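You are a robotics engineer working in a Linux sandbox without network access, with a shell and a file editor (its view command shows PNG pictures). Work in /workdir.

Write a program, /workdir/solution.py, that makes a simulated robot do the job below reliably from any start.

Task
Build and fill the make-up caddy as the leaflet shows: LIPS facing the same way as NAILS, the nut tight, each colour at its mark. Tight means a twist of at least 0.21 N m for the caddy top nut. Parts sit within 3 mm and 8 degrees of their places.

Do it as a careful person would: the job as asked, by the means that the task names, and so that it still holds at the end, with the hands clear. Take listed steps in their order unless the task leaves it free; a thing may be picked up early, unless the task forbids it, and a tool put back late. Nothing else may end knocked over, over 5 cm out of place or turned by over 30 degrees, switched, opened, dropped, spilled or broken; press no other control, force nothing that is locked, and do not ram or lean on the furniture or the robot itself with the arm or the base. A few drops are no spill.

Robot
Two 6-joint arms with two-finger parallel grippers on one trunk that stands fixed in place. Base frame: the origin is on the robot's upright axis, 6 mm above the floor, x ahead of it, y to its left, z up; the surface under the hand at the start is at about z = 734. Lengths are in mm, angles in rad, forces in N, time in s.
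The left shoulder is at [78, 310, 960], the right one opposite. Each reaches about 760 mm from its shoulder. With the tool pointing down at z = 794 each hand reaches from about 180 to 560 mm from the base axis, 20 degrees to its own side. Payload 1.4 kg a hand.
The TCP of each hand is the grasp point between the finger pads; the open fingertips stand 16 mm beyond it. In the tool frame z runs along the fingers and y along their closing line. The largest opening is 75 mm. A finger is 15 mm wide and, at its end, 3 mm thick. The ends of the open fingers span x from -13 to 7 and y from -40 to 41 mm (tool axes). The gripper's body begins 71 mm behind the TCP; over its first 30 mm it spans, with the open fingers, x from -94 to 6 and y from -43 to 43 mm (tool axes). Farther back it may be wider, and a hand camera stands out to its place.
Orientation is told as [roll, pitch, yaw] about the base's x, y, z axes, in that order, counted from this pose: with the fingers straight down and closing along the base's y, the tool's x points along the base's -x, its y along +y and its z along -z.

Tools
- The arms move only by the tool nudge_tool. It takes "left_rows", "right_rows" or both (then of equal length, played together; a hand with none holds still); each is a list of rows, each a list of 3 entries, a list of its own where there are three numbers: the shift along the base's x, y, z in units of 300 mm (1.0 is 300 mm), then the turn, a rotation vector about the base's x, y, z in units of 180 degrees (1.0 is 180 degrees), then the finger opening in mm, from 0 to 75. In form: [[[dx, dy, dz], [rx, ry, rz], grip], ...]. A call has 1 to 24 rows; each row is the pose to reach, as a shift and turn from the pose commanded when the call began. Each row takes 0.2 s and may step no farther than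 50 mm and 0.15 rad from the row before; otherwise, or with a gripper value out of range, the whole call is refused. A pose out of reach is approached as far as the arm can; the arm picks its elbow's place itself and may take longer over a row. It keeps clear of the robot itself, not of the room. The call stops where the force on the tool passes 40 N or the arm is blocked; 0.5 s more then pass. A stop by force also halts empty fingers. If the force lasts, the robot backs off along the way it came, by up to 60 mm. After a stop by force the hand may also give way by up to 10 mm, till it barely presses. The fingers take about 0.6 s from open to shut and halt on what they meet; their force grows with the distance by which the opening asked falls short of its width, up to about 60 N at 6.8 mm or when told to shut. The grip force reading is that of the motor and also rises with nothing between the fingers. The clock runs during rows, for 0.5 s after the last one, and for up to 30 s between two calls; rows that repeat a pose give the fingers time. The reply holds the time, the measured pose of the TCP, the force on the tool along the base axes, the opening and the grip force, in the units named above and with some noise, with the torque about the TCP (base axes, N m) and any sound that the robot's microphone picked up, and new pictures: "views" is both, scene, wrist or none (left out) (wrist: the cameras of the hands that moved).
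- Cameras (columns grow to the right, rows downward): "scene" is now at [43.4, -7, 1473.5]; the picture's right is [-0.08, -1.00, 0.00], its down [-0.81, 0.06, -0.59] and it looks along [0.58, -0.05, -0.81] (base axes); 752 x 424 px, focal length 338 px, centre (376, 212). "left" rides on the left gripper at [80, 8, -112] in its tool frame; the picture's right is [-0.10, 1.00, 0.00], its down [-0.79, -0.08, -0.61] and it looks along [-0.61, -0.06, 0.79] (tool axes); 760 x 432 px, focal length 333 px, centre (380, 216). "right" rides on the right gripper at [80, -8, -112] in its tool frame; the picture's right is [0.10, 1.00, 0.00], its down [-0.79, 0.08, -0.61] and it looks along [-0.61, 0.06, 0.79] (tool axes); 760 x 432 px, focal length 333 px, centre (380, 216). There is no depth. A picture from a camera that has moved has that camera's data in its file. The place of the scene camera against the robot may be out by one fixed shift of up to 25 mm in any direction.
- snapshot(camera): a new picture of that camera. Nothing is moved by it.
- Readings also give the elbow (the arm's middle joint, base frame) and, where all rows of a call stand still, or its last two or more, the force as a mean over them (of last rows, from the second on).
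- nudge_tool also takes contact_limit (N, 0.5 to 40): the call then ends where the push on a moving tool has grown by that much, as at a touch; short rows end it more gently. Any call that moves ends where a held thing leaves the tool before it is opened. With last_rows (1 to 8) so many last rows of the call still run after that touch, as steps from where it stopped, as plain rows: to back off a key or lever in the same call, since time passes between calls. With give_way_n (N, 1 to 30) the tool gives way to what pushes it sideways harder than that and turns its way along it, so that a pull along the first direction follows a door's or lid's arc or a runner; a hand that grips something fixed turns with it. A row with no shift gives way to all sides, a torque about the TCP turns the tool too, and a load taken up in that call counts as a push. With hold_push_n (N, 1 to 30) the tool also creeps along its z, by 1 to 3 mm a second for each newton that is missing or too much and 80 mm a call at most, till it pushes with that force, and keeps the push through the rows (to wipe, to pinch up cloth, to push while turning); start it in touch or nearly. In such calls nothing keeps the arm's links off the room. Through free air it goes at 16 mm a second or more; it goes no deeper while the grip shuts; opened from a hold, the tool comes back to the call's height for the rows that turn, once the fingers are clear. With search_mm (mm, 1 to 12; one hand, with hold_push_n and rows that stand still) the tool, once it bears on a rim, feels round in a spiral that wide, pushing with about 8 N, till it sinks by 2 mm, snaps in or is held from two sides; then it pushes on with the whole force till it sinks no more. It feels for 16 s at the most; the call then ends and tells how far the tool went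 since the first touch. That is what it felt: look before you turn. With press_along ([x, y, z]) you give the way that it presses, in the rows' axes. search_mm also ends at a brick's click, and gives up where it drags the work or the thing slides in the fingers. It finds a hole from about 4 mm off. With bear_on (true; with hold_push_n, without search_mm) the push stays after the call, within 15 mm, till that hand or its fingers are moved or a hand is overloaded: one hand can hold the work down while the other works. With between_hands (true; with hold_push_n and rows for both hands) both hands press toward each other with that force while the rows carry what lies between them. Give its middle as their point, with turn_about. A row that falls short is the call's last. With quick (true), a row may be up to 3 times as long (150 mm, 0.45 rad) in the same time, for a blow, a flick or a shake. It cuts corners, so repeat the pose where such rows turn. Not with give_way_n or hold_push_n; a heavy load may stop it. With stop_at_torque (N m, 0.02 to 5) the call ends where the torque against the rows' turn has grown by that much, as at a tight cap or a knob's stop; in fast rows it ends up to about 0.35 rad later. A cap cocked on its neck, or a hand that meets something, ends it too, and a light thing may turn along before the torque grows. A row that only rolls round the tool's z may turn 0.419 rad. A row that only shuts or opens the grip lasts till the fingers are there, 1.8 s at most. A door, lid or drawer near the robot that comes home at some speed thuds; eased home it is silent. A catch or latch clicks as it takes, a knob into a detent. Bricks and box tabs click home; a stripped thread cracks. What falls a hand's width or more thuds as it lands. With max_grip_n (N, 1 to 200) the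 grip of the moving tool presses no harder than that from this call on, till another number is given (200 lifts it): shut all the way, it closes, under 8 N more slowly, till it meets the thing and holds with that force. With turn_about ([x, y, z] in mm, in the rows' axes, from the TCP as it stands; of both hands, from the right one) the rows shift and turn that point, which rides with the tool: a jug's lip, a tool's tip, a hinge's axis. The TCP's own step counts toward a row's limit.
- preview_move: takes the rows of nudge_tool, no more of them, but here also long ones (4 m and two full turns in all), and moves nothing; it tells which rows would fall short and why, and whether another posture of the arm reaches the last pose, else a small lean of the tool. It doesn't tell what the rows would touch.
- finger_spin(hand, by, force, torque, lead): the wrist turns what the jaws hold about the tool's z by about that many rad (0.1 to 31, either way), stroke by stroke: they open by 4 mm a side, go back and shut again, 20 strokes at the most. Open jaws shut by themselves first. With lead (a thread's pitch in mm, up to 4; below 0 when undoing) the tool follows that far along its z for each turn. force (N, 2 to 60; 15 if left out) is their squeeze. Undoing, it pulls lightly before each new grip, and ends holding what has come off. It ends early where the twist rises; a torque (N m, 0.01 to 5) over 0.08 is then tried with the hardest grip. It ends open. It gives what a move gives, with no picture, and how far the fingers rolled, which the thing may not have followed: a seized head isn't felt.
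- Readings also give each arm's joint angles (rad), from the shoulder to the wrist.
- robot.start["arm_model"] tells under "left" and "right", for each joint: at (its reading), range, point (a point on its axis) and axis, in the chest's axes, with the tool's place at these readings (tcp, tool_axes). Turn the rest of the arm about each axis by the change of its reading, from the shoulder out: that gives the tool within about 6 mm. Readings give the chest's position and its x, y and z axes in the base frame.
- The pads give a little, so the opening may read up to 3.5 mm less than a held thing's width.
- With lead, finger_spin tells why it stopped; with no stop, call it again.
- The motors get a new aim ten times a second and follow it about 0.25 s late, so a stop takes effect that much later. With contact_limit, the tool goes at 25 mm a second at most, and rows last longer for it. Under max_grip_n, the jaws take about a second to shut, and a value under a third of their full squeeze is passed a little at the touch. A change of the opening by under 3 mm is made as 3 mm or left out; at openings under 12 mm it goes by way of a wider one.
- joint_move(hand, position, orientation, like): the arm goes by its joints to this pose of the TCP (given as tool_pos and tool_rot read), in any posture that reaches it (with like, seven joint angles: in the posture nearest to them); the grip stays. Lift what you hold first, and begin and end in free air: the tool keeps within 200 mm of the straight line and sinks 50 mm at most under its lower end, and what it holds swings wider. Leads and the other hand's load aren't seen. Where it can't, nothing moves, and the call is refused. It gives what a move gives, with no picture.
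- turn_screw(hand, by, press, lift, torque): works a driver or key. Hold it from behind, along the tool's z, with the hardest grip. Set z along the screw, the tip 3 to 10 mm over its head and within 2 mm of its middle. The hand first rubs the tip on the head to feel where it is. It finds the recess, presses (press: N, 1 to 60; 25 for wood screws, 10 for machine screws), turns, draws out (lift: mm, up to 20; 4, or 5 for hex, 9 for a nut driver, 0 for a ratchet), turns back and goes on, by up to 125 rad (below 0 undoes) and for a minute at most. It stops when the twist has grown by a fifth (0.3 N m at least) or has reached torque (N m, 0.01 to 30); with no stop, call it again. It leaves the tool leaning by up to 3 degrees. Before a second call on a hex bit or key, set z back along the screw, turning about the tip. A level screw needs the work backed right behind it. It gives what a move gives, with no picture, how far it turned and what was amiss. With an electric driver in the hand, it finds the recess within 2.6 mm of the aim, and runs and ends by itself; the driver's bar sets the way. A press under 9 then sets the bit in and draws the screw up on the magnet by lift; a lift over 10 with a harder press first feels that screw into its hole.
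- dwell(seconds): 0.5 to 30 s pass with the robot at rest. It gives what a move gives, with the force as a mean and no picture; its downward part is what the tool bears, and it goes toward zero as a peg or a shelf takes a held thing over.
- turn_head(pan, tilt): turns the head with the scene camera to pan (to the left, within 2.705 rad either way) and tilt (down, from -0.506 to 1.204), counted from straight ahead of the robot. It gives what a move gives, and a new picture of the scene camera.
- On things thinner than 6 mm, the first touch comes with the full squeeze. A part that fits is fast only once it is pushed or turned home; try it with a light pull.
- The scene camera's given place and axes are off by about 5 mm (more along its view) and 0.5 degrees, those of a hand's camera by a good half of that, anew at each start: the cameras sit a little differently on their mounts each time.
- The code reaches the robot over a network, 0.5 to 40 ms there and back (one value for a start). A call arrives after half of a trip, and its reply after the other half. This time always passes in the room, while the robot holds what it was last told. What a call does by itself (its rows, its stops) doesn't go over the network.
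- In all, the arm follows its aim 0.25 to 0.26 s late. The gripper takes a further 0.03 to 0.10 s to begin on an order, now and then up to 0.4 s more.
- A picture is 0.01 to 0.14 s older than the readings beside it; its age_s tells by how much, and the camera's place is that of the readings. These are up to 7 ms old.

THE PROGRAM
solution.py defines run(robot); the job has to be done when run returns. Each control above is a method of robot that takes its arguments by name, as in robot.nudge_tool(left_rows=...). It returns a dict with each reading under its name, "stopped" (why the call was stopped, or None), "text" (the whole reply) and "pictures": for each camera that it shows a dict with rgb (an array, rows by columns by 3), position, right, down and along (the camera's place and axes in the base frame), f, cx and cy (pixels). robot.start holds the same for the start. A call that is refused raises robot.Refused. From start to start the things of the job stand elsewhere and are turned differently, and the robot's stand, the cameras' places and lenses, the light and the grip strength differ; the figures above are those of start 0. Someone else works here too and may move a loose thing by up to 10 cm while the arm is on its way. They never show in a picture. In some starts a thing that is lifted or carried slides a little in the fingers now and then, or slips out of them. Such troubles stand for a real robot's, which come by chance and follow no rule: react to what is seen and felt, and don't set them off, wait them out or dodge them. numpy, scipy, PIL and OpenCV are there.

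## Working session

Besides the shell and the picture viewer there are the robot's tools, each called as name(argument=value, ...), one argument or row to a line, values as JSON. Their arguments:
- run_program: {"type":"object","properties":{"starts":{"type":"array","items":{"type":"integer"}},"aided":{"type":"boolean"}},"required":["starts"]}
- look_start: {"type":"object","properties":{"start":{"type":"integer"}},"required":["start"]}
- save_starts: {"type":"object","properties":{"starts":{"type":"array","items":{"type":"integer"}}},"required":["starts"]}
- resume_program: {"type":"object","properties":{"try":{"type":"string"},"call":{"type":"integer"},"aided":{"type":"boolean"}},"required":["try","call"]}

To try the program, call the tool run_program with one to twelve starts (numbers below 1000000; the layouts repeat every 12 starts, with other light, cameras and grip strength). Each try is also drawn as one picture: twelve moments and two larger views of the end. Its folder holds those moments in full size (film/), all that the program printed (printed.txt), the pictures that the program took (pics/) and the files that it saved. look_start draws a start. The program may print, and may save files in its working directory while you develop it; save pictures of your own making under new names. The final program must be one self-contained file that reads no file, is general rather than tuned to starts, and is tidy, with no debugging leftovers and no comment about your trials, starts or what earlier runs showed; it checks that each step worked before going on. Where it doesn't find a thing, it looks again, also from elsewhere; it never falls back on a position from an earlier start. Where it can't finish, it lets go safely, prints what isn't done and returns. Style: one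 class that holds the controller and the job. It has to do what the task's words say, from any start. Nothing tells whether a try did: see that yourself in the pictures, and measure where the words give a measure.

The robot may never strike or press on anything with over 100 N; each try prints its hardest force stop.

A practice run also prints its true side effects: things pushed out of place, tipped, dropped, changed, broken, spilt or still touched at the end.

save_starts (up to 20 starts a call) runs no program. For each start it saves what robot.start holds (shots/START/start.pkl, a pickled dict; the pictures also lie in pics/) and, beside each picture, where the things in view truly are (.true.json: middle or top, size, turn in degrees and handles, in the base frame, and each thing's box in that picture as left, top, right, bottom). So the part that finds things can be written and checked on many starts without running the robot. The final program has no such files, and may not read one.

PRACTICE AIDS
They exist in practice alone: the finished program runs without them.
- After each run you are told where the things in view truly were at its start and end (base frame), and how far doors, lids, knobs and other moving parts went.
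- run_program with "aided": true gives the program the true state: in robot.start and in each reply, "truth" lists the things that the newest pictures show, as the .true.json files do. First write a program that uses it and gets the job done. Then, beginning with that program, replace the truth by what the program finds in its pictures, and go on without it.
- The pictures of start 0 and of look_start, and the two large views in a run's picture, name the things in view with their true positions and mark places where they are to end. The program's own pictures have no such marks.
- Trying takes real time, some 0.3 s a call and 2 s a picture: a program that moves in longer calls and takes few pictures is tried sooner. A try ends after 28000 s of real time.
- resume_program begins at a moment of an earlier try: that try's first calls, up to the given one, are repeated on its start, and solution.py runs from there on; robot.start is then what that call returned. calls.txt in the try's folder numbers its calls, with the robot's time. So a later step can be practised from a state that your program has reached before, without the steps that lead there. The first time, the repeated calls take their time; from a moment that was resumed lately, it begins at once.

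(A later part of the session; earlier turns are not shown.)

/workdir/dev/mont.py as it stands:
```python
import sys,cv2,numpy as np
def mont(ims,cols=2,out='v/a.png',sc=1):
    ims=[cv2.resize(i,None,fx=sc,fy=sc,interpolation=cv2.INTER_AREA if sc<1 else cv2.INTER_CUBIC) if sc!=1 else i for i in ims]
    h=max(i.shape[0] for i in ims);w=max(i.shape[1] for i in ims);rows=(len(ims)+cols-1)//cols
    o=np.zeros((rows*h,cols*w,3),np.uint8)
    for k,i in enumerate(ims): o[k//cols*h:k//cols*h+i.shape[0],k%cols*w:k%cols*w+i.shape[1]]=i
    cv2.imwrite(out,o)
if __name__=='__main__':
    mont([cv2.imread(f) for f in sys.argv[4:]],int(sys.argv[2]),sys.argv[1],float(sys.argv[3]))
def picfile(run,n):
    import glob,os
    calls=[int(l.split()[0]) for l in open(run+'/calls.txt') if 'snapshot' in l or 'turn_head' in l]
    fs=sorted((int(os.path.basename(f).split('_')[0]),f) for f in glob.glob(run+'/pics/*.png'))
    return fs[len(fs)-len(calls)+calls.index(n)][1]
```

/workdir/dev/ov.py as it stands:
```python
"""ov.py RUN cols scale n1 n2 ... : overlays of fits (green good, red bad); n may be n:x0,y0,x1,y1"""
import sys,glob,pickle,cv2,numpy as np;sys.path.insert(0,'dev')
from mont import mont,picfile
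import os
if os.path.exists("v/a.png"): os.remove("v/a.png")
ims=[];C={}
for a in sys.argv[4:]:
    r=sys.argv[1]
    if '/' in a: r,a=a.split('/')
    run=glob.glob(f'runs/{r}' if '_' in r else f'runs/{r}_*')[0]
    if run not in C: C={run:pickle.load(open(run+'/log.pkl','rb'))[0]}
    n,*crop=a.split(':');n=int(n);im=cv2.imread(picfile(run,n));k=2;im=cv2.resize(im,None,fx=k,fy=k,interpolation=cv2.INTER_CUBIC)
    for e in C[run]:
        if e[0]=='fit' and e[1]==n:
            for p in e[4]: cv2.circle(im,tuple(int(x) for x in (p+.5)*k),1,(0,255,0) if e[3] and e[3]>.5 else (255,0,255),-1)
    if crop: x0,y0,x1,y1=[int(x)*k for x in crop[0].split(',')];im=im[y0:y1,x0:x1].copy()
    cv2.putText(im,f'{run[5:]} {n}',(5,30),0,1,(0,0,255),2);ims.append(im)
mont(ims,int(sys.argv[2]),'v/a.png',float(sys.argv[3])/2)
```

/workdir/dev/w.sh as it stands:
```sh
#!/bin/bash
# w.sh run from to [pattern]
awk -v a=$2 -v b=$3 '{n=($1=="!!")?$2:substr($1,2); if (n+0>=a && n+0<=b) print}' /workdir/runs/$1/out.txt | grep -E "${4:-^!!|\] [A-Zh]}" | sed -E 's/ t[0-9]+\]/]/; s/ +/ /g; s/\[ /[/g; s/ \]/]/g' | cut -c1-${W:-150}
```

```bash
cd /workdir; cat dev/src/p2.py dev/src/wrap.py
```

```text
# ---------------------------------------------------------------- the things
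# Each has its origin in the middle of its foot. NAILS and LIPS face -y; a divider's low end is +x.

BASE_TOP, POST_TOP, STUD_TOP = 22.2, 106.5, 123.4
TIER_TOP, TRAY_FLOOR, RAIL_TOP, NUT_GRIP = 17.7, 5.5, 18.0, 22.0
SLOT_FLOOR, VARNISH_FLOOR, TIER_SEAT, NUT_SEAT, LIPSTICK_FLOOR = 9.0, 9.2, 93.8, 111.3, 4.8
BITING_TWIST, TIGHT_TWIST, FULL_TWIST = 0.11, 0.32, 0.39  # N m on the nut as read, with the wrist's friction
# How a part enters its seat, corner first: the seat's depth, and along its x and y the corner's
# place, how far short of the walls it comes down, its dip in degrees and the push toward the walls.
ENTRIES = {"divider": (BASE_TOP - SLOT_FLOOR, (36, 3), (4.5, 1), (5, 0), (2, 1.5)),
           "varnish": (BASE_TOP - VARNISH_FLOOR, (15, 15), (3.5, 3.5), (7, 7), (1.8, 1.8)),
           "lipstick": (TIER_TOP - LIPSTICK_FLOOR, (10, 10), (2.5, 2.5), (8, 8), (1.8, 1.8)),
           "tier": (STUD_TOP - TIER_SEAT, (0, 0), (0, 0), (0, 0), (0, 0)),
           "nut": (STUD_TOP - NUT_SEAT, (0, 0), (0, 0), (0, 0), (0, 0))}
# How a fallen part is gripped: its width, the openings to come with, the places of the fingertips
# along its z, how far they reach past its middle, and a cost that is high if it must be set down again.
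LOW_GRIPS = {"divider": [(72, (75,), (28,), (1.0, -0.5, -2), 20)],
             "varnish": [(15.5, (42,), (55,), (9.5, 7.5, 4), 0), (30, (46, 39), (29, 16), (3, -3, -8), 20)],
             "lipstick": [(20, (36, 28), (55, 37, 19), (6, 3, -3), 0)],
             "nut": [(27.5, (44, 36), (15, 10), (9, 6.5), 20)]}
VARNISH_POCKETS = {"green": (70, 68), "blue": (-70, 68), "yellow": (70, -68), "teal": (-70, -68)}
LIPSTICK_POCKETS = {"brown": (40, 29), "purple": (0, 29), "red": (-40, 29),
                    "orange": (40, -29), "pink": (0, -29), "beige": (-40, -29)}
# Hue and its tolerance in degrees, then the ranges of saturation and of brightness (table = 1).
COLOURS = {"wood": (36, 14, 0.14, 0.85, 0.12, 9), "brass": (42, 14, 0.3, 1.1, 0.1, 9),
           "tray": (205, 180, -1, 0.5, 0.05, 0.72), "green": (120, 35, 0.2, 1.1, 0.08, 9),
           "blue": (222, 18, 0.3, 1.1, 0.08, 9), "yellow": (51, 12, 0.35, 1.1, 0.2, 9),
           "teal": (178, 20, 0.25, 1.1, 0.1, 9), "brown": (15, 14, 0.3, 1.1, 0.06, 0.9),
           "purple": (280, 25, 0.25, 1.1, 0.1, 9), "red": (0, 11, 0.5, 1.1, 0.15, 9),
           "orange": (26, 16, 0.5, 1.1, 0.25, 9), "pink": (335, 17, 0.18, 0.75, 0.25, 9),
           "beige": (29, 16, 0.1, 0.55, 0.3, 9)}
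# Hue, saturation and brightness of the lipsticks' sides, which tell the similar ones apart.
LIPSTICK_TINTS = {"brown": (12, 0.62, 0.2), "purple": (276, 0.58, 0.41), "red": (0, 0.74, 0.55),
                  "orange": (18, 0.79, 0.62), "pink": (343, 0.46, 0.75), "beige": (25, 0.4, 0.7)}
MARK_TINTS = dict(LIPSTICK_TINTS, green=(112, 0.5, 0.6), blue=(223, 0.6, 0.7), yellow=(50, 0.7, 0.9),
                  teal=(181, 0.6, 0.7))


def rectangle(width, depth, x=0.0, y=0.0):
    return np.array([[1, 1], [-1, 1], [-1, -1], [1, -1]]) * [width / 2, depth / 2] + [x, y]


def ring(radius, x=0.0, y=0.0, corners=16):
    angles = np.arange(corners) * 2 * math.pi / corners
    return np.c_[x + radius * np.cos(angles), y + radius * np.sin(angles)]


def rounded(width, depth, radius):
    centres = rectangle(width - 2 * radius, depth - 2 * radius)
    return np.vstack([np.roll(ring(radius, *c), -4 * k, 0)[:5] for k, c in enumerate(centres)])


def level(polygon, z):
    return np.c_[polygon, np.full(len(polygon), z)]


def solid(low, high, bevel=0.0, foot=1.0, painted=3):
    """A convex body between two polygons, grown by bevel.

    foot weighs the lower polygon's edges; painted counts which of sides, top and foot have the thing's colour.
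    """
    low_next, high_next = np.roll(low, -1, 0), np.roll(high, -1, 0)
    sides, up = unit(np.cross(low_next - low, high - low)), unit(high.mean(0) - low.mean(0))
    edges, skin = [], []
    for i, side in enumerate(sides):
        edges += [(low[i], high[i], sides[i - 1], side, bevel, 1.0),
                  (high[i], high_next[i], up, side, bevel, 1.0),
                  (low[i], low_next[i], -up, side, bevel, foot)]
        for a, b in product((0.25, 0.75), (0.2, 0.5, 0.8)) if len(low) < 6 else [(0.5, 0.3 + i % 2 * 0.4)]:
            below, above = low[i] + a * (low_next[i] - low[i]), high[i] + a * (high_next[i] - high[i])
            skin += [np.r_[below + b * (above - below) + bevel * side, side],
                     np.r_[above + b * (high.mean(0) - above) + bevel * up, up],
                     np.r_[below + b * (low.mean(0) - below) - bevel * up, -up]][:painted]
    normals, corners = np.vstack([sides, up, -up]), np.vstack([low, high])
    offsets = (normals * np.vstack([low, high[0], low[0]])).sum(1) + bevel
    body = Record(normals=normals, offsets=offsets, centre=corners.mean(0),
                  radius=norm(corners - corners.mean(0), axis=1).max() + 2 * bevel)
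    return edges, skin, [body]


def prism(polygon, bottom, top, **options):
    return solid(level(polygon, bottom), level(polygon, top), **options)


def drawing(polygon, z, weight=1.0, normal=UP):
    """A closed line on a level face."""
    points = level(polygon, z)
    return [(a, b, normal, normal, 0.0, weight) for a, b in zip(points, np.roll(points, -1, 0))], [], []


def edge_samples(edges, step):
    rows = []
    for a, b, first, second, bevel, weight in edges:
        count = max(1, int(norm(b - a) / step)) if weight else 0
        rows += [np.r_[a + (b - a) * (i + 0.5) / count, (b - a) / count, first, second, bevel, weight]
                 for i in range(count)]
    rows = np.array(rows, np.float32)
    cosine = (rows[:, 6:9] * rows[:, 9:12]).sum(1)
    return Record(points=rows[:, :3], along=rows[:, 3:6], first=rows[:, 6:9], second=rows[:, 9:12],
                  bevel=rows[:, 12:13], weight=rows[:, 13], sharp=(cosine < 0.85) | (cosine > 0.9999))


def make_shape(pieces, step, boxes=(), turns=1, spots=()):
    """boxes (x, y, width, depth, bottom, top) bound it; its outline repeats turns times round z."""
    edges, skin, bodies = (sum((piece[k] for piece in pieces), []) for k in range(3))
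    fine, skin = edge_samples(edges, step), np.reshape(skin, (-1, 6))
    for body in bodies:
        skin = skin[((skin[:, :3] + 3 * skin[:, 3:]) @ body.normals.T - body.offsets).max(1) > 1]
    low, high = (fine.points - fine.bevel).min(0), (fine.points + fine.bevel).max(0)
    boxes = np.array([(x, y, (a + b) / 2, w / 2, d / 2, (b - a) / 2) for x, y, w, d, a, b in boxes])
    return Record(fine=fine, coarse=edge_samples(edges, 3.5 * step), skin=skin,
                  bodies=bodies, boxes=boxes, turns=turns, spots=spots, size=float(norm(high - low)),
                  centre=bodies[0].centre if bodies else (low + high) / 2)


def base_shape():
    spots = [(colour, (np.sign(x) * 33.63, np.sign(y) * 73.5, BASE_TOP))
             for colour, (x, y) in VARNISH_POCKETS.items()]
    pieces = [prism(rounded(210, 200, 11.8), 2.6, BASE_TOP, foot=0.3),
              prism(rectangle(8.2, 8.2), BASE_TOP, POST_TOP - 1.9, bevel=1.9, foot=0, painted=0),
              prism(ring(3.85, corners=12), POST_TOP, STUD_TOP, foot=0, painted=0)]
    pieces += [drawing(rectangle(31.29, 31.29, *at), BASE_TOP) for at in VARNISH_POCKETS.values()]
    pieces += [drawing(ring(8, *at[:2], corners=12), BASE_TOP, 0.5) for _, at in spots]
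    for at in (50, -50):
        pieces += [drawing(rectangle(72.8, 6.55, x=at), BASE_TOP), drawing(rectangle(6.55, 72.8, y=at), BASE_TOP)]
    return make_shape(pieces, 5, [(0, 0, 210, 200, 0, BASE_TOP), (0, 0, 12, 12, 0, STUD_TOP)], 2, spots)


def tier_shape():
    spots = [(colour, (x, np.sign(y) * 44.7, TIER_TOP)) for colour, (x, y) in LIPSTICK_POCKETS.items()]
    pieces = [prism(rounded(120.7, 100.5, 8.5), 0.33, TIER_TOP, foot=0.5),
              drawing(rectangle(12.23, 12.23), TIER_TOP)]
    pieces += [drawing(rectangle(20.67, 20.67, *at), TIER_TOP) for at in LIPSTICK_POCKETS.values()]
    pieces += [drawing(rectangle(21.5, 5.7, *at[:2]), TIER_TOP, 0.2) for _, at in spots]
    return make_shape(pieces, 3.3, [(0, 0, 120, 100, 0, 18)], 2, spots)


def divider_shape():
    face = np.array([[-35, 0, 1], [35, 0, 1], [35, 0, 39.27], [-3.1, 0, 83.7], [-35, 0, 83.7]])
    steps = [(-17, 0, 38, 6, 0, 85), (7, 0, 10, 6, 0, 76), (18, 0, 12, 6, 0, 64), (30, 0, 12, 6, 0, 50)]
    return make_shape([solid(face + [0, 2.22, 0], face - [0, 2.22, 0], bevel=0.97)], 2.5, steps)


def varnish_shape():
    return make_shape([prism(rectangle(23.6, 23.6), 3.2, 37.2, bevel=3.2),
                       solid(level(ring(8.25), 42), level(ring(7), 74.07), foot=0.5, painted=0)],
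                      2.2, [(0, 0, 30, 30, 0, 41), (0, 0, 15, 15, 0, 74)], 4)


def lipstick_shape():
    band = [(*apply(side, np.array([[10.1, -8, z], [10.1, 8, z]])), side[:3, X], side[:3, X], 0.0, 0.6)
            for side in (turn(Z, k * QUARTER) for k in range(4)) for z in (26.5, 30.5)]
    return make_shape([prism(rectangle(16.6, 16.6), 1.7, 72.5, bevel=1.7, foot=0.7, painted=1), (band, [], [])],
                      2.2, [(0, 0, 20, 20, 0, 74.2)], 4)


def nut_shape():
    return make_shape([prism(ring(13.2, corners=24), 6, 25.4, bevel=0.56, foot=0.5),
                       drawing(ring(4.3, corners=12), 1.3, 2.5, -UP)], 2.5, [(0, 0, 27, 27, 0, 26)], 24)


def tray_shape(width=229, depth=270):
    boxes = [(0, 0, width, depth, 0, TRAY_FLOOR)]
    for sign in (1, -1):
        boxes += [(sign * (width / 2 - 4), 0, 8, depth, 0, 16), (0, sign * (depth / 2 - 4), width, 8, 0, 16)]
    edges, skin, _ = prism(rounded(width, depth, 14), 5, 16)
    shape = make_shape([(edges, [point for point in skin if point[5] > 0.9], [])], 6, boxes, 2)
    shape.bodies = [prism(rectangle(w, d, x, y), bottom, top)[2][0] for x, y, w, d, bottom, top in boxes[1:]]
    return shape


def finger_shape(gap, camera_y):
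    """The edges of the fingers that the hand's camera sees."""
    front = np.array([[6.54, 3.45, 12], [6.62, 5, 3], [6.48, 6.5, -5], [6.86, 7.61, -12], [6.86, 10.59, -19],
                      [6.9, 14.32, -28], [6.95, 17.63, -36], [6.88, 21.06, -44]])
    back = np.array([[-9.5, 0, 10], [-18.31, 0.08, 0], [-29.51, 0.94, -12], [-40.42, 1.68, -24],
                     [-50.21, 2.18, -36]])
    tip = np.array([[7, 0.2, 15.05], [7, 2.2, 15.05]])
    edges = []
    for sign in (1, -1):
        for line, weight in ((front, 1), (tip, 3), (back, gap / 2 - sign * camera_y > 8)):
            line = (line + [0, gap / 2, 0]) * [1, sign, 1]
            edges += [(a, b, -UP, -UP, 0.0, weight) for a, b in zip(line, line[1:])]
    shape = make_shape([(edges, [], [])], 2.5)
    shape.coarse = shape.fine
    return shape


def entry_pose(kind, signs, height, back=0.0, dip=0.0):
    """A part's pose over its seat, by shares set back from the corner with these signs and dipped to it."""
    corner, margin, angles = np.array(ENTRIES[kind][1:4]) * signs
    dipped = turn_about(np.r_[corner, 0], dip * DEG * np.array([-angles[Y], angles[X], 0]))
    return shift(*-back * margin, height) @ dipped


def resting(shape, attitude):
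    """An attitude of a shape, raised so that it rests on z = 0."""
    lowest = shape.boxes[:, :3] @ attitude[Z, :3] - shape.boxes[:, 3:] @ np.abs(attitude[Z, :3])
    return shift(z=-lowest.min()) @ attitude


def lying(kind):
    """The attitudes of a part that lies on a side, its top toward +x."""
    sides = {"divider": (1, 3)}.get(kind, range(4)) if kind in LOW_GRIPS else ()
    return [turn(Y, QUARTER) @ turn(Z, k * QUARTER) for k in sides]


def attitudes(kind):
    """The attitudes in which a thing can come to rest and which look different."""
    if kind == "divider":
        return [IDENTITY, *lying(kind), turn(Y, -QUARTER)]
    return [IDENTITY, *lying(kind)[:1]] + [DOWN] * (kind in ("lipstick", "nut"))


def has_fallen(pose):
    return tilt_of(pose) > 35 * DEG


def is_snug(grasp):
    return grasp.width > 70


@lru_cache(maxsize=None)
def low_grasps(kind):
    """The ways to hold a part with the very fingertips, so that it can be taken while it lies or is upside down."""
    tip, ways = np.array([[7, 0, 15.5], [-4, 0, 16]]), []
    bottle = gather_boxes([(IDENTITY, varnish_shape().boxes[:1])])
    for width, openings, places, depths, cost in LOW_GRIPS[kind]:
        tilts = np.arange(-48, 53, 4) * DEG
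        for side, place, depth, yaw, tilt in product(lying(kind), places, depths, (0, math.pi), tilts):
            corners = apply(pointing((0, 0, 0), yaw, tilt), tip)
            pose = inverse(side) @ pointing((place - corners[:, X].mean(), 0, -depth - corners[:, Z].min()), yaw, tilt)
            if width > 16 or box_distance(bottle, pose, hand_balls(1, 15)) > 4:
                extra = (depths[0] - depth) / 1.5 + (places[0] - place) / 10 + abs(tilt_of(pose @ DOWN) / DEG - 56) / 15
                ways += [Record(pose=pose, width=width, opening=opening, cost=cost + extra + 3 * rank)
                         for rank, opening in enumerate(openings)]
    if kind == "nut":
        ways += [Record(pose=shift(z=30) @ DOWN @ way.pose, width=way.width, opening=40, cost=22 + way.cost)
                 for way in grasps(kind)]
    return ways


def tier_grasps():
    """The tier is wider than the hand opens, so the fingertips go into its pockets and grip what is between."""
    walls = [(0, 0, 0, 37.4, 0)]
    for a in (1, -1):
        walls += [(0, 29 * a, 90, 59.4, 0.7), (40 * a, 0, 0, 37.4, 3)]
        for b in (1, -1):
            walls += [(40 * a, 44.8 * b, 0, 10.9, 5), (55.3 * a, 29 * b, 90, 10.0, 5)]
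    ways = []
    for (x, y, along, width, cost), yaw, tilt in product(walls, (0, 180), range(0, 61, 5)):
        depth = np.interp(tilt, [0, 30, 45, 60], [7.5, 9.5, 9.5, 7])
        tip = pointing((depth * math.tan(tilt * DEG) - 8.3, 0, TIER_TOP - depth), 0, tilt * DEG)
        ways.append(Record(pose=shift(x, y) @ turn(Z, (along + yaw) * DEG) @ tip @ shift(-7, 0, -15.5),
                           width=width, opening=width + 14, cost=cost + abs(tilt - 15) / 20))
    return ways


@lru_cache(maxsize=None)
def grasps(kind):
    """The ways to hold a thing: the tool's pose in its frame, the width, the opening to come with, a cost."""
    quarters = range(0, 360, 90)
    if kind == "base":
        table = [((0, 0, z), yaw, tilt, 12, 40, (z - 55) / 25 + abs(tilt - 15) / 40)
                 for z, yaw, tilt in product((55, 75, 104, 113), quarters, range(0, 61, 10))]
    elif kind == "divider":
        table = [((x, 0, z), yaw, tilt, 6.2, 24, abs(x + 12) / 20 + abs(tilt - 15) / 25)
                 for (x, z), yaw, tilt in product(((-20, 71), (-12, 70), (-4, 68), (5, 60)), (0, 180), range(0, 46, 5))]
    elif kind == "varnish":
        table = [((0, 0, 64.5), yaw, tilt, 15, 42, abs(tilt - 20) / 20)
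                 for yaw, tilt in product(range(0, 360, 10), range(10, 61, 5))]
    elif kind == "lipstick":
        table = [((0, 0, 59), yaw, tilt, 20, 40, abs(tilt - 25) / 20)
                 for yaw, tilt in product(quarters, range(10, 61, 5))]
    elif kind == "nut":
        table = [((0, 0, NUT_GRIP), yaw, tilt, 27.5, 52, tilt / 8)
                 for yaw, tilt in product(range(0, 360, 15), range(0, 41, 5))]
    else:
        return tier_grasps()
    return [Record(pose=pointing(point, yaw * DEG, tilt * DEG) @ shift(2 if kind == "nut" else 4), width=width,
                   opening=opening, cost=cost) for point, yaw, tilt, width, opening, cost in table]



# ======== development wrapper
import pickle, time, traceback, copy
np.set_printoptions(precision=1, suppress=True, linewidth=200)
OUT = open('out.txt', 'w', buffering=1)
class Tap:
    def __init__(s, robot):
        s._r = robot; s.start = robot.start if len(robot.start.get('pictures') or ()) == 3 else pickle.load(open('/workdir/shots/0/start.pkl', 'rb')); s.Refused = robot.Refused; s.n = 0; s.log = []; s.t = 0; s.truth = robot.start.get('truth'); s.last = robot.start
    def __getattr__(s, name):
        def f(**k):
            s.n += 1
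            r = getattr(s._r, name)(**k); s.t = r.get('t', s.t)
            if r.get('pictures'): s.truth = r.get('truth'); s.pic = list(r['pictures'].values())[0]
            else: s.last = r
            s.log.append((s.n, name, k, {a: b for a, b in r.items() if a not in ('pictures',)}))
            odd = {a: b for a, b in r.items() if b and not (a.startswith(('left_', 'right_', 'chest', 'head', 'stops so', 'stopped in')) or 'joints allow' in a or a in ('text', 't', 'pictures', 'truth'))}
            if odd: print(f'!! {s.n} {name}', str(odd)[:300], file=OUT)
            return r
        return f
class Dev(CaddyBuilder):
    def __init__(s, robot):
        s.events = []; super().__init__(Tap(robot)); s.t0 = time.process_time()
    def state(s):
        sh = {id(t.shape): t.kind for t in s.things}
        return copy.deepcopy({k: v for k, v in s.__dict__.items() if k not in ('robot', 'events')}, sh)
    def say(s, *a):
        print(f'[{s.robot.n} t{s.robot.t:.0f}]', *a, file=OUT)
    def picture(s, arm=None):
        v = super().picture(arm); v.n = s.robot.n
        s.events.append(('pic', v.n, v.camera.name, {k: x for k, x in s.robot.pic.items() if k != 'rgb'}, s.state(), s.robot.truth))
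        return v
    def measure(s, view, frame, shape, colour, blockers, start=None):
        e = s.relative(view.camera, frame); f = super().measure(view, frame, shape, colour, blockers, start)
        l = outline(view, shape, f.pose if f else e, blockers)
        s.events.append(('fit', view.n, frame.name, f and f.quality, l.pixels.astype(np.float32)))
        if f:
            d = to_twist(inverse(e @ shift(*shape.centre)) @ f.pose @ shift(*shape.centre))
            s.say(f'  . {view.camera.name[0]} {frame.name:16s} q{f.quality:.2f} e{f.edges:.2f} p{f.paint:.2f} sh{f.share:.2f} s{f.surprise:.1f} d{norm(d[:3]):.1f} r{norm(d[3:]) / DEG:.1f}', '' if f.quality > GOOD_FIT else 'BAD')
        return f
    def hunt(s, view, thing, *a, **k):
        thing.fit = None; r = super().hunt(view, thing, *a, **k); thing.fit and s.say('hunt', thing.name, r, thing.fit and round(thing.fit.quality, 2), s.show(thing) if r else ''); return r
    def err(s, arm, pose):
        P = s.pose(arm.tool); return f'{P[:3, 3] - pose[:3, 3]} {to_twist(P @ inverse(pose))[3:] / DEG}'
    def glide(s, arm, poses, *a, **k):
        r = super().glide(arm, poses, *a, **k); s.say('  glide', s.err(arm, poses[-1])); return r
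    def shake(s, arm, command, *a, **k):
        P = s.tool_at(arm, command); r = super().shake(arm, command, *a, **k); s.say('  shake', s.err(arm, P), (arm.command - arm.q) * 1e3); return r
    def take(s, arm, thing, grasp):
        s.say('TAKE', thing.name, arm.name, s.show(thing), 'tilt', round(180 - tilt_of(grasp.pose) / DEG), grasp.pose[:3, 3]); r = super().take(arm, thing, grasp); s.say('TOOK', r, arm.gap, arm.q); return r
    def show(s, t):
        P = s.pose(t); return f'{P[:3, 3]} yaw {yaw_of(P) / DEG:.1f} tilt {tilt_of(P) / DEG:.1f}'
def run(robot):
    d = Dev(robot); w0 = time.strftime('%X')
    try: d.run()
    except Exception: print(traceback.format_exc())
    finally:
        d.events.append(('end', d.robot.n, d.state())); d.say('cpu', round(time.process_time() - d.t0), w0, time.strftime('%X'))
        pickle.dump((d.events, d.robot.log), open('log.pkl', 'wb'))
def _off(s, st): e = s.offset(st); return f'{e[:3]} {e[3:] / DEG}'
def _wrap(name, after=None, before=None):
    def f(s, *a, **k):
        before and before(s, *a, **k); r = getattr(CaddyBuilder, name)(s, *a, **k); after and after(s, r, *a, **k); return r
    setattr(Dev, name, f)
def _cur(s): return next((x for x in getattr(s, 'steps', []) if not x.done), None)
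_wrap('watch', lambda s, r, arm, both=False: s.say('WATCH', _off(s, _cur(s)), 'inhand', to_twist(arm.held.pose @ arm.grasp.pose) * [1, 1, 1, 57, 57, 57], arm.gap))
_wrap('work', lambda s, r, arm, *a: s.say('WORK', r, _off(s, _cur(s)) if arm.held is not s.base else (s.err(arm, a[1][0][0]), a[1][0][1], round(a[2], 2)), 'F', s.robot.last[arm.name + '_contact_force']))
_wrap('hover', None, lambda s, arm, st, seat, signs, tol: s.say('HOVER', st.thing.name, signs))
_wrap('insert', lambda s, r, arm, st, seat: s.say('INSERTED', st.thing.name, r))
def _allow(s, view, arm):
    c = np.trace(s.covariance); CaddyBuilder.allow_for_slip(s, view, arm)
    if np.trace(s.covariance) > c: s.say('UPSET', arm.held.name, view.camera.name)
Dev.allow_for_slip = _allow
def resume(s, run, n):
    ev = pickle.load(open(f'/workdir/runs/{run}/log.pkl', 'rb'))[0]; sh = {t.kind: t.shape for t in s.things}
    st = ev[-1][2] if n == ev[-1][1] else [e for e in ev if e[0] == 'pic' and e[1] == n][0][4]
    s.__dict__.update(st); s.robot.n = n; s.t0 = time.process_time()
    for t in s.things: t.shape = sh[t.kind]
    s.fences = [fences(s.pose(t), a.side) for a, t in zip(s.arms, s.trays)]
_wrap('sits', lambda s, r, st: s.say('SITS', st.thing.name, r, st.thing.fit and round(st.thing.fit.quality, 2), _off(s, st)))
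_wrap('resists', lambda s, r, arm: s.say('RESISTS', r, s.robot.last[arm.name + '_ft_torque'], (arm.command - arm.q) * 1e3, arm.gap))
_wrap('stroke', lambda s, r, arm, st, c: s.say('STROKE', r, len(c), s.robot.last[arm.name + '_ft_torque'], round((arm.command - arm.q)[5] * 1e3), s.offset(st)[:3]))
_wrap('best_turn', lambda s, r, steps: s.say('TURN', round(r / DEG), s.show(s.base)))
_wrap('check_ends', lambda s, r, v, t: s.say('  ends', t.name, round(t.ends), s.pose(t)[:3, 2]))
_wrap('lose', None, lambda s, t: s.say('LOST', t.name, s.show(t)))
_wrap('restage', lambda s, r, *a: s.say('RESTAGED', r), lambda s, st, p: s.say('RESTAGE', st.thing.name, len(p)))
_wrap('set_down', None, lambda s, arm, sp: s.say('SETDOWN', arm.held.name))
_wrap('survey', lambda s, r: s.say('SURVEYED'))
def _attempt(s, st, last):
    try: return CaddyBuilder.attempt(s, st, last)
    except Exception as e: s.say('SETBACK', st.thing.name, e, [f.name for f in traceback.extract_tb(e.__traceback__) if f.name != 'f'][2:]); raise
Dev.attempt = _attempt
_wrap('drag', None, lambda s, arm, tool, t, move: s.say('DRAG', t.name, s.show(t), move[:2, 3], round(tilt_of(tool @ DOWN) / DEG)))
_wrap('dislodge', None, lambda s, t: s.say('DISLODGE', t.name, s.show(t)))
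```

```bash
cd /workdir; ls runs | tail -14; W=170 dev/w.sh $(ls runs | grep '^024' | grep 79) 95 135 '.' | grep -vE 'glide|shake' | grep -E 'divider|WATCH|WORK|SITS|HOVER|INSERT|base' | tail -60
```

```text
023_start82
023_start83
024_start72
024_start73
024_start74
024_start75
024_start76
024_start77
024_start78
024_start79
024_start80
024_start81
024_start82
024_start83
[96] . l divider q0.74 e0.79 p0.83 sh1.00 s3.2 d3.3 r0.5 
[96] . l divider q0.71 e0.81 p0.60 sh0.79 s5.1 d1.1 r0.5 
[96] . l divider q0.91 e0.92 p0.96 sh1.00 s1.5 d2.1 r0.2 
[96] . l divider q0.94 e0.98 p0.97 sh1.00 s2.9 d1.1 r0.4 
[99] . l divider q0.76 e0.76 p0.84 sh1.00 s0.6 d1.1 r0.9 
[99] . l divider q0.79 e0.82 p0.60 sh0.78 s3.0 d0.3 r0.4 
[99] . l divider q0.93 e0.93 p0.96 sh1.00 s1.0 d1.2 r0.6 
[99] . l divider q0.97 e0.98 p0.89 sh1.00 s1.7 d0.4 r0.9 
[101] . l divider q0.70 e0.72 p0.81 sh0.98 s2.0 d0.5 r0.1 
[101] . l divider q0.81 e0.82 p0.63 sh0.72 s2.0 d0.3 r0.1 
[101] . l divider q0.96 e0.97 p0.69 sh1.00 s1.5 d1.5 r0.7 
[101] . l divider q0.87 e0.88 p0.96 sh0.73 s0.5 d0.6 r0.7 
[104] . l divider q0.62 e0.68 p0.80 sh1.00 s3.9 d0.7 r0.0 
[104] . l divider q0.82 e0.85 p0.60 sh0.76 s2.7 d0.4 r0.0 
[104] . l divider q0.89 e0.90 p0.97 sh1.00 s1.6 d0.5 r0.4 
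[104] . l divider q1.00 e1.00 p0.94 sh0.45 s0.4 d0.8 r1.4 
[104] WATCH [192.3 183. 24.4] [-0.3 0.5 -124.1] inhand [2.1 0. 1.7 -0.1 0.2 -0.] 5.0
[104] HOVER divider [1 -1]
[106] . l base q0.96 e0.97 p0.98 sh0.54 s1.3 d1.7 r0.3 
[106] . l divider q0.94 e0.95 p0.99 sh0.89 s1.2 d1.2 r0.1 
[106] . l divider q0.99 e1.00 p0.94 sh0.47 s1.8 d3.4 r1.8 
[106] . l divider q0.91 e0.91 p0.98 sh0.51 s0.1 d0.0 r0.0 
[107] . r base q0.96 e0.98 p0.86 sh0.98 s2.3 d1.1 r0.4 
[107] . r divider q0.82 e0.82 p0.98 sh0.94 s0.6 d0.2 r0.0 
[107] . r divider q0.77 e0.77 p0.92 sh0.33 s0.3 d0.1 r0.0 
[107] WATCH [2.6 -0.8 128.9] [-1.1 0.3 -0.4] inhand [2. 0.1 1.9 0.1 0.1 0.3] 5.0
[109] . l base q0.93 e0.94 p0.98 sh0.61 s1.5 d1.8 r0.2 
[109] . l divider q1.00 e1.00 p0.94 sh0.38 s0.7 d1.1 r1.5 
[110] . r base q0.97 e0.98 p0.84 sh0.96 s1.2 d0.0 r0.1 
[110] . r divider q0.95 e0.95 p0.94 sh0.32 s0.6 d0.6 r0.1 
[110] . r divider q0.87 e0.87 p0.97 sh0.42 s0.2 d0.0 r0.0 
[110] WATCH [1.2 -1.1 55.8] [-0.8 4.3 -0.] inhand [1.4 0.1 1.5 -0. 0.1 0.2] 5.0
[114] . l base q0.92 e0.93 p0.88 sh0.60 s0.8 d0.4 r0.2 
[114] WATCH [-3.1 0.2 20.2] [-0.1 4.8 -0.1] inhand [1.4 0.1 1.5 0. 0.1 0.2] 5.0
[116] WORK True [-1.1 1.1 -0.3] [0.1 0.3 -0.2] F [-1.4, 2.4, 0.6]
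[117] WORK True [0.1 0.7 -0.2] [0. 0.3 0.3] F [-2.8, 2.4, -0.4]
[118] . l base q0.93 e0.94 p0.86 sh0.54 s1.1 d0.5 r0.3 
[118] WATCH [0.4 0.2 0.2] [-0.1 0.1 0.1] inhand [1.4 0.1 1.5 0. 0.1 0.2] 5.0
[121] INSERTED divider True
[122] . l base q0.94 e0.94 p0.93 sh0.57 s0.7 d0.6 r0.1 
[122] . l divider q0.97 e0.98 p0.96 sh0.39 s1.5 d0.9 r2.5 
[123] . r base q0.98 e0.98 p0.84 sh0.91 s1.0 d0.2 r0.1 
[125] . l base q0.95 e0.97 p0.98 sh0.83 s2.5 d3.1 r0.5 
[125] . l divider q0.84 e0.88 p0.99 sh0.62 s3.1 d7.1 r2.0 
[127] . l base q0.97 e0.98 p0.99 sh0.68 s1.9 d1.0 r0.3 
[127] . l divider q0.94 e0.94 p0.99 sh1.00 s0.7 d0.2 r0.1 
[127] . l divider q0.94 e0.95 p0.97 sh0.70 s0.9 d0.2 r0.0 
[127] . l divider q0.91 e0.92 p0.99 sh0.64 s1.6 d0.3 r0.1 
[129] . l base q0.98 e0.98 p0.98 sh0.63 s0.6 d1.1 r0.2 
[129] . l divider q0.96 e0.97 p0.98 sh0.41 s1.1 d2.5 r3.6 
[129] SITS divider False 0.96 [-0.2 0.8 -6.7] [2. -1. -0.1]
[129] TAKE divider left [365.1 35.1 741.3] yaw 41.1 tilt 2.2 tilt 5 [-16. 0. 69.7]
[132] . l base q0.96 e0.97 p0.96 sh0.58 s1.0 d1.1 r0.1 
[132] . l divider q0.89 e0.89 p0.95 sh0.64 s0.6 d0.2 r0.0 
[132] . l divider q0.91 e0.95 p0.96 sh0.40 s3.0 d5.7 r2.2 
[135] . l base q0.94 e0.95 p0.95 sh0.58 s1.0 d0.2 r0.2 
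[135] . l divider q0.96 e0.96 p0.95 sh0.37 s1.0 d1.2 r2.1 
```

```bash
cd /workdir; python3 dev/ov.py 024_start79 2 1.0 122 125 127 129; W=170 dev/w.sh 024_start79 215 232 '.' | grep -vE 'glide|shake' | tail -30
```

```text
[223] . r brown lipstick q0.84 e0.84 p0.83 sh0.98 s0.3 d0.0 r0.0 
[223] . r yellow varnish q0.93 e0.93 p0.87 sh0.94 s0.1 d0.0 r0.0 
[223] . r orange lipstick q0.89 e0.89 p0.91 sh1.00 s0.1 d0.0 r0.0 
[223] . r green varnish q0.89 e0.89 p0.74 sh0.63 s0.1 d0.0 r0.0 
[225] . l base q0.96 e0.97 p0.97 sh0.82 s1.7 d1.5 r0.2 
[225] . l divider q0.89 e0.91 p0.99 sh0.62 s2.3 d6.3 r1.4 
[225] . l nut q0.95 e0.96 p0.90 sh1.00 s1.5 d0.4 r0.3 
[227] . l base q0.98 e0.98 p0.99 sh0.68 s1.2 d1.1 r0.3 
[227] . l divider q0.93 e0.94 p0.99 sh1.00 s0.7 d0.2 r0.0 
[227] . l yellow varnish q0.89 e0.89 p0.88 sh1.00 s0.7 d0.1 r0.1 
[227] . l orange lipstick q0.86 e0.87 p0.97 sh0.92 s1.4 d0.1 r0.2 
[227] . l divider q0.95 e0.96 p0.99 sh0.70 s0.4 d0.1 r0.0 
[227] . l tier q0.97 e0.97 p0.95 sh0.31 s1.2 d0.2 r0.0 
[227] . l green varnish q0.91 e0.92 p0.83 sh0.78 s1.2 d0.2 r0.1 
[227] . l divider q0.91 e0.92 p0.99 sh0.64 s1.1 d0.1 r0.1 
[227] . l brown lipstick q0.69 e0.69 p0.94 sh0.55 s1.1 d0.1 r0.1 
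[227] . l nut q0.98 e0.98 p0.90 sh1.00 s0.2 d0.0 r0.1 
[227] . l divider q0.94 e0.96 p0.98 sh0.34 s2.3 d7.0 r1.8 
[229] . l base q0.98 e0.98 p0.98 sh0.65 s0.7 d0.9 r0.1 
[229] . l yellow varnish q0.88 e0.88 p0.88 sh0.98 s0.4 d0.1 r0.0 
[229] . l green varnish q0.90 e0.90 p0.90 sh0.90 s0.4 d0.1 r0.1 
[229] . l teal varnish q0.85 e0.85 p0.90 sh1.00 s0.6 d0.1 r0.0 
[229] . l blue varnish q0.87 e0.88 p0.82 sh0.92 s1.1 d0.1 r0.3 
[229] . l divider q0.96 e0.96 p0.98 sh0.42 s1.2 d2.3 r2.6 
[229] . l orange lipstick q0.89 e0.89 p0.93 sh0.45 s0.6 d0.0 r0.1 
[229] SITS divider False 0.96 [0.1 -0. -4.7] [1.4 -0.3 -0.4]
[229] TAKE divider left [365.9 34.6 743.2] yaw 40.9 tilt 1.5 tilt 10 [-15.9 0. 69.3]
[232] . l base q0.92 e0.94 p0.93 sh0.60 s1.9 d1.8 r0.2 
[232] . l divider q0.92 e0.93 p0.99 sh0.77 s0.9 d0.2 r0.1 
[232] . l divider q0.93 e0.95 p0.96 sh0.38 s2.6 d3.7 r2.7 
```

View /workdir/v/a.png

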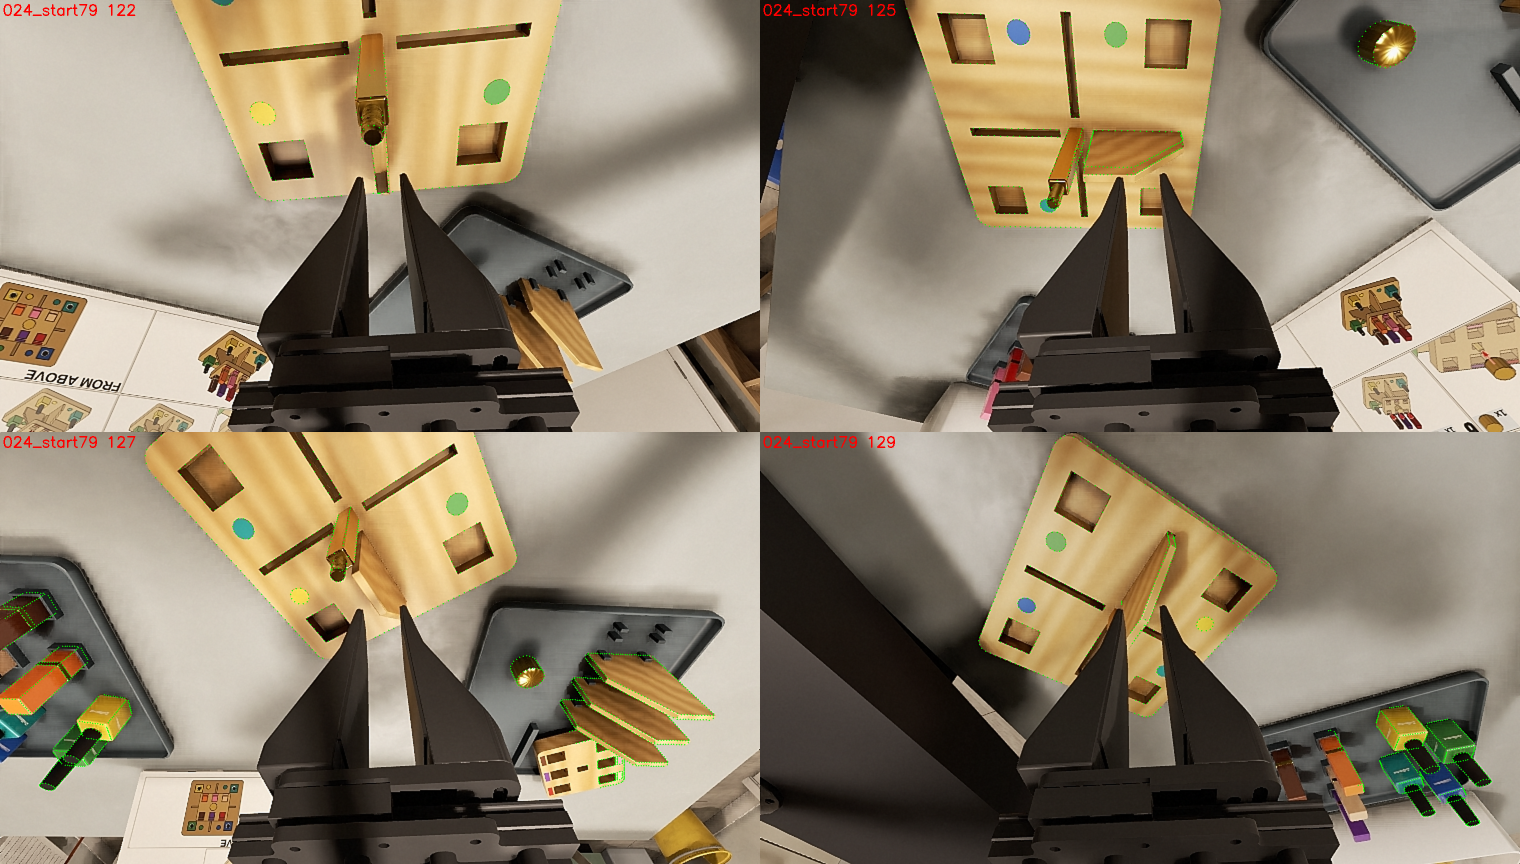

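```bash
cd /workdir; for r in runs/018* runs/020* runs/021* runs/024*; do [ -f $r/out.txt ] || continue; s=${r##*start}; echo "$(basename $r) L$((s%12)): $(grep -E 'TAKE tier' $r/out.txt | sed -E 's/.*TAKE tier //; s/ +/ /g; s/\[ /[/g' | cut -c1-90 | tr '\n' '|') hov $(grep -c 'HOVER tier' $r/out.txt) ups $(grep -c 'UPSET tier' $r/out.txt)"; done | sort -k2,2 | cut -c1-220
```

```text
020_start36 L0: left [724.1 244.6 765.6] yaw 9.1 tilt 0.1 tilt 55 [-5.8 0. 24.5]| hov 1 ups 0
021_start48 L0: left [719.1 242.2 756.7] yaw 9.0 tilt 0.2 tilt 55 [-5.8 0. 24.5]| hov 1 ups 0
024_start72 L0: left [717.8 235.8 763.3] yaw 8.5 tilt 0.2 tilt 55 [-5.8 0. 24.5]| hov 1 ups 0
020_start46 L10: left [680.5 182. 750.9] yaw -178.7 tilt 15.2 tilt 60 [6.1 -0. 24.5]|left [733.2 158.7 740.8] yaw 175.5 tilt 9.0 tilt 55 [45.8 -0. 24.5]|left [747.6 151.3 732.2] yaw 176.1 tilt 0.2 tilt 50 [45.3 -0. 24.4]
021_start58 L10: left [687.8 184.2 755.2] yaw -178.8 tilt 15.2 tilt 60 [6.1 -0. 24.5]| hov 1 ups 0
024_start82 L10: left [683.3 183.6 751.4] yaw -178.5 tilt 15.2 tilt 60 [6.1 -0. 24.5]| hov 1 ups 0
018_start35 L11: left [599.5 428.3 764.5] yaw 146.5 tilt 0.2 tilt 40 [0. 33.9 24.6]| hov 1 ups 0
020_start47 L11:  hov 0 ups 0
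021_start59 L11: left [593.7 420.2 752.2] yaw 146.0 tilt 0.2 tilt 45 [0. 33.8 24.1]| hov 1 ups 0
024_start83 L11: left [592.4 419.7 754.1] yaw 145.8 tilt 0.1 tilt 20 [0. 32.8 25.8]|left [556.2 291.7 751.3] yaw 156.5 tilt 7.7 tilt 15 [0. -25.7 26. ]| hov 2 ups 0
018_start25 L1:  hov 0 ups 0
020_start37 L1: left [674. 131.2 761.5] yaw 110.9 tilt 12.9 tilt 50 [-55.3 34.3 24.4]| hov 1 ups 0
021_start49 L1: left [664.6 129.1 761.9] yaw 110.4 tilt 13.0 tilt 50 [-55.3 34.3 24.4]| hov 1 ups 1
024_start73 L1: left [659.7 128.5 761.8] yaw 110.3 tilt 13.0 tilt 50 [-55.3 34.3 24.4]|right [558.7 -215.2 742.6] yaw 31.6 tilt 0.2 tilt 10 [-2.7 0. 26. ]| hov 7 ups 2
020_start38 L2: left [584.4 347. 760.6] yaw -98.7 tilt 0.2 tilt 15 [-0. -32.3 26. ]| hov 1 ups 0
021_start50 L2: left [592.8 344.9 745.1] yaw -98.9 tilt 0.0 tilt 15 [-0. -32.3 26. ]| hov 1 ups 0
024_start74 L2: left [593.9 340. 762.5] yaw -99.0 tilt 0.3 tilt 15 [-0. -32.3 26. ]| hov 1 ups 0
018_start27 L3: left [679. 306.5 753.6] yaw -42.3 tilt 0.1 tilt 40 [-0. -33.9 24.6]|left [681.2 309.5 754.7] yaw -42.2 tilt 0.3 tilt 40 [-0. -33.9 24.6]|left [682.5 308.5 755.1] yaw -42.8 tilt 0.2 tilt 40 [-0. -33.9 24.6
020_start39 L3: left [684.6 310.9 751.8] yaw -42.2 tilt 0.2 tilt 50 [-0. 23.7 24.4]| hov 1 ups 0
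021_start51 L3: left [694.7 307.9 755.2] yaw -42.3 tilt 0.2 tilt 40 [-0. -33.9 24.6]| hov 1 ups 0
024_start75 L3: left [685. 306.6 765.5] yaw -42.4 tilt 0.3 tilt 40 [-0. -33.9 24.6]| hov 1 ups 0
020_start40 L4: left [632.7 368.5 754.9] yaw 27.7 tilt 0.1 tilt 30 [-4.5 0. 25.1]| hov 1 ups 0
021_start52 L4: left [622.9 368. 759.5] yaw 28.1 tilt 0.1 tilt 25 [-4.2 0. 25.5]| hov 1 ups 0
024_start76 L4: left [618.3 369.6 757.3] yaw 27.9 tilt 0.1 tilt 55 [-45.8 0. 24.5]| hov 1 ups 0
020_start41 L5: left [633.5 399.9 761.7] yaw 56.9 tilt 0.1 tilt 40 [-4.9 0. 24.6]| hov 1 ups 0
021_start53 L5: left [627.7 404.6 751.6] yaw 57.1 tilt 0.1 tilt 35 [-4.8 0. 24.9]| hov 1 ups 0
024_start77 L5: left [622.9 397.3 760.3] yaw 57.0 tilt 0.1 tilt 40 [-4.9 0. 24.6]| hov 1 ups 0
018_start30 L6: left [685.5 341.9 760.6] yaw -120.0 tilt 0.2 tilt 55 [45.8 -0. 24.5]| hov 1 ups 0
020_start42 L6: left [680.3 343.6 763.6] yaw -120.0 tilt 0.1 tilt 40 [55.3 24.1 24.6]| hov 1 ups 0
021_start54 L6:  hov 0 ups 0
024_start78 L6: left [694.2 339.1 757.6] yaw -120.3 tilt 0.2 tilt 40 [55.3 24.1 24.6]| hov 1 ups 1
020_start43 L7: left [583.2 344.7 753. ] yaw -145.5 tilt 0.2 tilt 10 [2.7 -0. 26. ]|left [441.3 73.1 764.7] yaw 55.8 tilt 30.0 tilt 15 [0. 32.3 26. ]| hov 2 ups 0
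021_start55 L7:  hov 0 ups 0
024_start79 L7: left [584.8 341.5 755.9] yaw -145.5 tilt 0.2 tilt 20 [3.8 -0. 25.8]| hov 1 ups 1
018_start32 L8: left [687.9 205.6 755.9] yaw -178.9 tilt 17.0 tilt 60 [6.1 -0. 24.5]|left [687.5 205.7 754.1] yaw -178.8 tilt 16.9 tilt 60 [6.1 -0. 24.5]|left [688.7 205.1 754.1] yaw -178.9 tilt 16.5 tilt 60 [6.1 -0. 24.
020_start44 L8: left [697.1 196. 753.6] yaw -179.5 tilt 17.0 tilt 60 [6.1 -0. 24.5]| hov 1 ups 1
021_start56 L8: left [699.6 201.6 760.8] yaw -179.3 tilt 17.0 tilt 60 [6.1 -0. 24.5]| hov 1 ups 0
024_start80 L8: left [694.5 197.6 754.2] yaw -179.4 tilt 17.1 tilt 60 [6.1 -0. 24.5]|left [694.5 197.6 754.2] yaw -179.4 tilt 17.1 tilt 60 [6.1 -0. 24.5]|left [720.8 196.1 749.8] yaw -177.9 tilt 11.9 tilt 60 [6.1 -0. 24.
020_start45 L9: left [581. 205.9 746.9] yaw 13.5 tilt 17.7 tilt 40 [0. 33.9 24.6]| hov 1 ups 0
021_start57 L9:  hov 0 ups 0
024_start81 L9: left [574. 208.7 750.8] yaw 13.6 tilt 17.7 tilt 25 [-4.2 0. 25.5]| hov 1 ups 0
```

```bash
cd /workdir; grep -n -A8 'def edge_on' dev/src/p3.py; W=170 dev/w.sh 024_start73 396 440 '.' | grep -E 'tier|base|WATCH|WORK|UPSET' | head -70
```

```text
286:def edge_on(pose, limit=0.3):
287-    """Whether a divider shows too little of its face for its place within its own plane to be told."""
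288-    return abs(unit(apply(pose, 45 * UP)) @ pose[:3, Y]) < limit
289-
290-
291-def spot_match(view, shape, pose, blockers):
292-    """How well the colours at a shape's marks correlate with the true ones; 0 if too few show."""
293-    points = apply(pose, np.array([at for _, at in shape.spots]))
294-    index = pixel_index(view, project(view, points))
[396] . l tier q0.91 e0.91 p0.96 sh1.00 s0.6 d1.0 r0.1 
[399] . l tier q0.70 e0.89 p0.94 sh0.93 s6.9 d4.8 r1.8 
[402] . l tier q0.91 e0.92 p0.91 sh0.81 s1.4 d1.1 r0.7 
[402] WATCH [190.2 412. -61.9] [-6.5 12.8 128.1] inhand [-1. 0.2 1.4 -0.4 -1.4 0.6] 8.3
[402] HOVER tier [0 0]
[404] . l tier q0.86 e0.87 p0.92 sh0.82 s1.3 d0.4 r0.2 
[404] . l base q0.35 e0.36 p0.60 sh0.10 s1.4 d1.8 r0.3 BAD
[404] . l base q0.34 e0.34 p0.60 sh0.09 s0.3 d0.3 r0.0 BAD
[405] . r base q0.49 e0.81 p0.73 sh0.72 s9.0 d13.2 r0.8 BAD
[405] . r tier q0.93 e0.95 p0.71 sh0.65 s2.3 d3.0 r0.6 
[405] . r base q0.43 e0.48 p0.65 sh0.60 s3.3 d4.0 r0.9 BAD
[405] WATCH [4.3 6.3 42.1] [2.8 1.4 4.4] inhand [-0.8 0.2 1.3 -0.3 -1.4 0.4] 8.3
[409] . l tier q0.86 e0.87 p0.93 sh0.83 s1.0 d0.1 r0.2 
[409] . l base q0.32 e0.32 p0.60 sh0.09 s0.5 d1.0 r0.2 BAD
[409] . l base q0.64 e0.65 p0.60 sh0.10 s1.9 d1.2 r0.3 
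[409] WATCH [6.4 5.2 33.1] [0.1 -0.5 -0.] inhand [-0.8 0.3 1.3 -0.2 -1.5 0.3] 8.3
[412] . l tier q0.85 e0.85 p0.92 sh0.83 s0.5 d0.2 r0.1 
[412] . l base q0.42 e0.44 p0.60 sh0.09 s2.1 d3.3 r0.2 BAD
[412] . l base q0.52 e0.54 p0.60 sh0.10 s1.7 d0.3 r0.2 
[412] WATCH [4.2 0.4 30.1] [0.2 -0.6 -0.8] inhand [-0.8 0.3 1.4 -0.1 -1.6 0.4] 8.3
[415] . l tier q0.84 e0.85 p0.93 sh0.82 s0.8 d0.2 r0.2 
[415] . l base q0.64 e0.69 p0.60 sh0.10 s3.5 d4.3 r0.3 
[415] WATCH [4.8 2.2 32.2] [0.6 -0. 0.3] inhand [-0.8 0.3 1.4 -0.2 -1.6 0.2] 8.3
[417] WORK True [4.6 -7.9 28.7] [-2.4 -2.1 -0.7] F [-2.2, 4.6, 8.2]
[418] . l tier q0.73 e0.75 p0.92 sh0.81 s1.9 d0.1 r0.7 
[418] . l base q0.64 e0.78 p0.60 sh0.07 s6.0 d0.4 r1.1 
[418] WATCH [11.5 -1.9 30.6] [-2. -2.3 -1.3] inhand [-0.8 0.3 1.2 -0.2 -1. 0.5] 8.3
[420] HOVER tier [0 0]
[422] . l tier q0.76 e0.76 p0.92 sh0.80 s0.9 d0.2 r0.1 
[422] . l base q0.66 e0.73 p0.60 sh0.12 s4.1 d7.4 r0.5 
[423] . r base q0.32 e0.36 p0.91 sh0.61 s2.9 d0.9 r0.5 BAD
[423] . r tier q0.34 e0.35 p0.60 sh0.60 s1.9 d1.2 r0.1 BAD
[423] . r base q0.70 e0.82 p0.72 sh0.72 s5.5 d9.6 r0.5 
[423] . r tier q0.35 e0.38 p0.66 sh0.60 s2.6 d1.1 r0.2 BAD
[423] WATCH [10.8 13.4 50.8] [0.6 0.1 -0.4] inhand [-0.6 0.3 1.3 -0.2 -1. 0.5] 8.3
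[427] . l tier q0.74 e0.74 p0.92 sh0.80 s1.2 d0.2 r0.2 
[427] . l base q0.88 e0.89 p0.60 sh0.08 s2.1 d4.3 r0.4 
[427] WATCH [-4. -3.1 31.9] [0.4 0.2 0.] inhand [-0.6 0.2 1.5 -0.4 -0.8 0.5] 8.3
[429] UPSET tier left
[429] . l tier q0.87 e0.89 p0.94 sh0.92 s2.2 d7.7 r6.7 
[429] . l base q0.91 e0.93 p0.60 sh0.08 s1.8 d3.5 r0.3 
[429] WATCH [-3.1 -2.8 27.9] [6.6 0.7 0.] inhand [-2. 0. 7.2 -0.1 5.9 0.1] 8.3
[432] . l tier q0.72 e0.72 p0.94 sh0.81 s0.3 d0.3 r0.4 
[432] . l base q0.89 e0.90 p0.60 sh0.07 s1.5 d0.2 r0.1 
[432] WATCH [-3.7 -0.9 31.8] [0.3 0.8 -0.1] inhand [-2. 0. 7.3 -0.2 6.2 0.1] 8.3
[434] WORK True [-0.5 -2.3 4.9] [-0.1 -0.6 -0.1] F [-0.9, 0.3, 0.6]
[435] WORK True [1.7 -1.7 -0.5] [0.2 -1.4 0.] F [-1.0, 0.2, -0.2]
[436] UPSET tier left
[436] . l tier q0.85 e0.89 p0.95 sh0.91 s3.0 d6.2 r7.4 
[436] . l base q0.87 e0.88 p0.60 sh0.08 s1.2 d2.6 r0.3 
[436] WATCH [0.8 -1.1 -6.4] [7.5 -1.7 0.5] inhand [-1.1 0.5 10. -1. 13.5 0.] 8.3
[438] HOVER tier [0 0]
[440] . l tier q0.90 e0.92 p0.95 sh0.91 s2.1 d0.7 r0.7 
```

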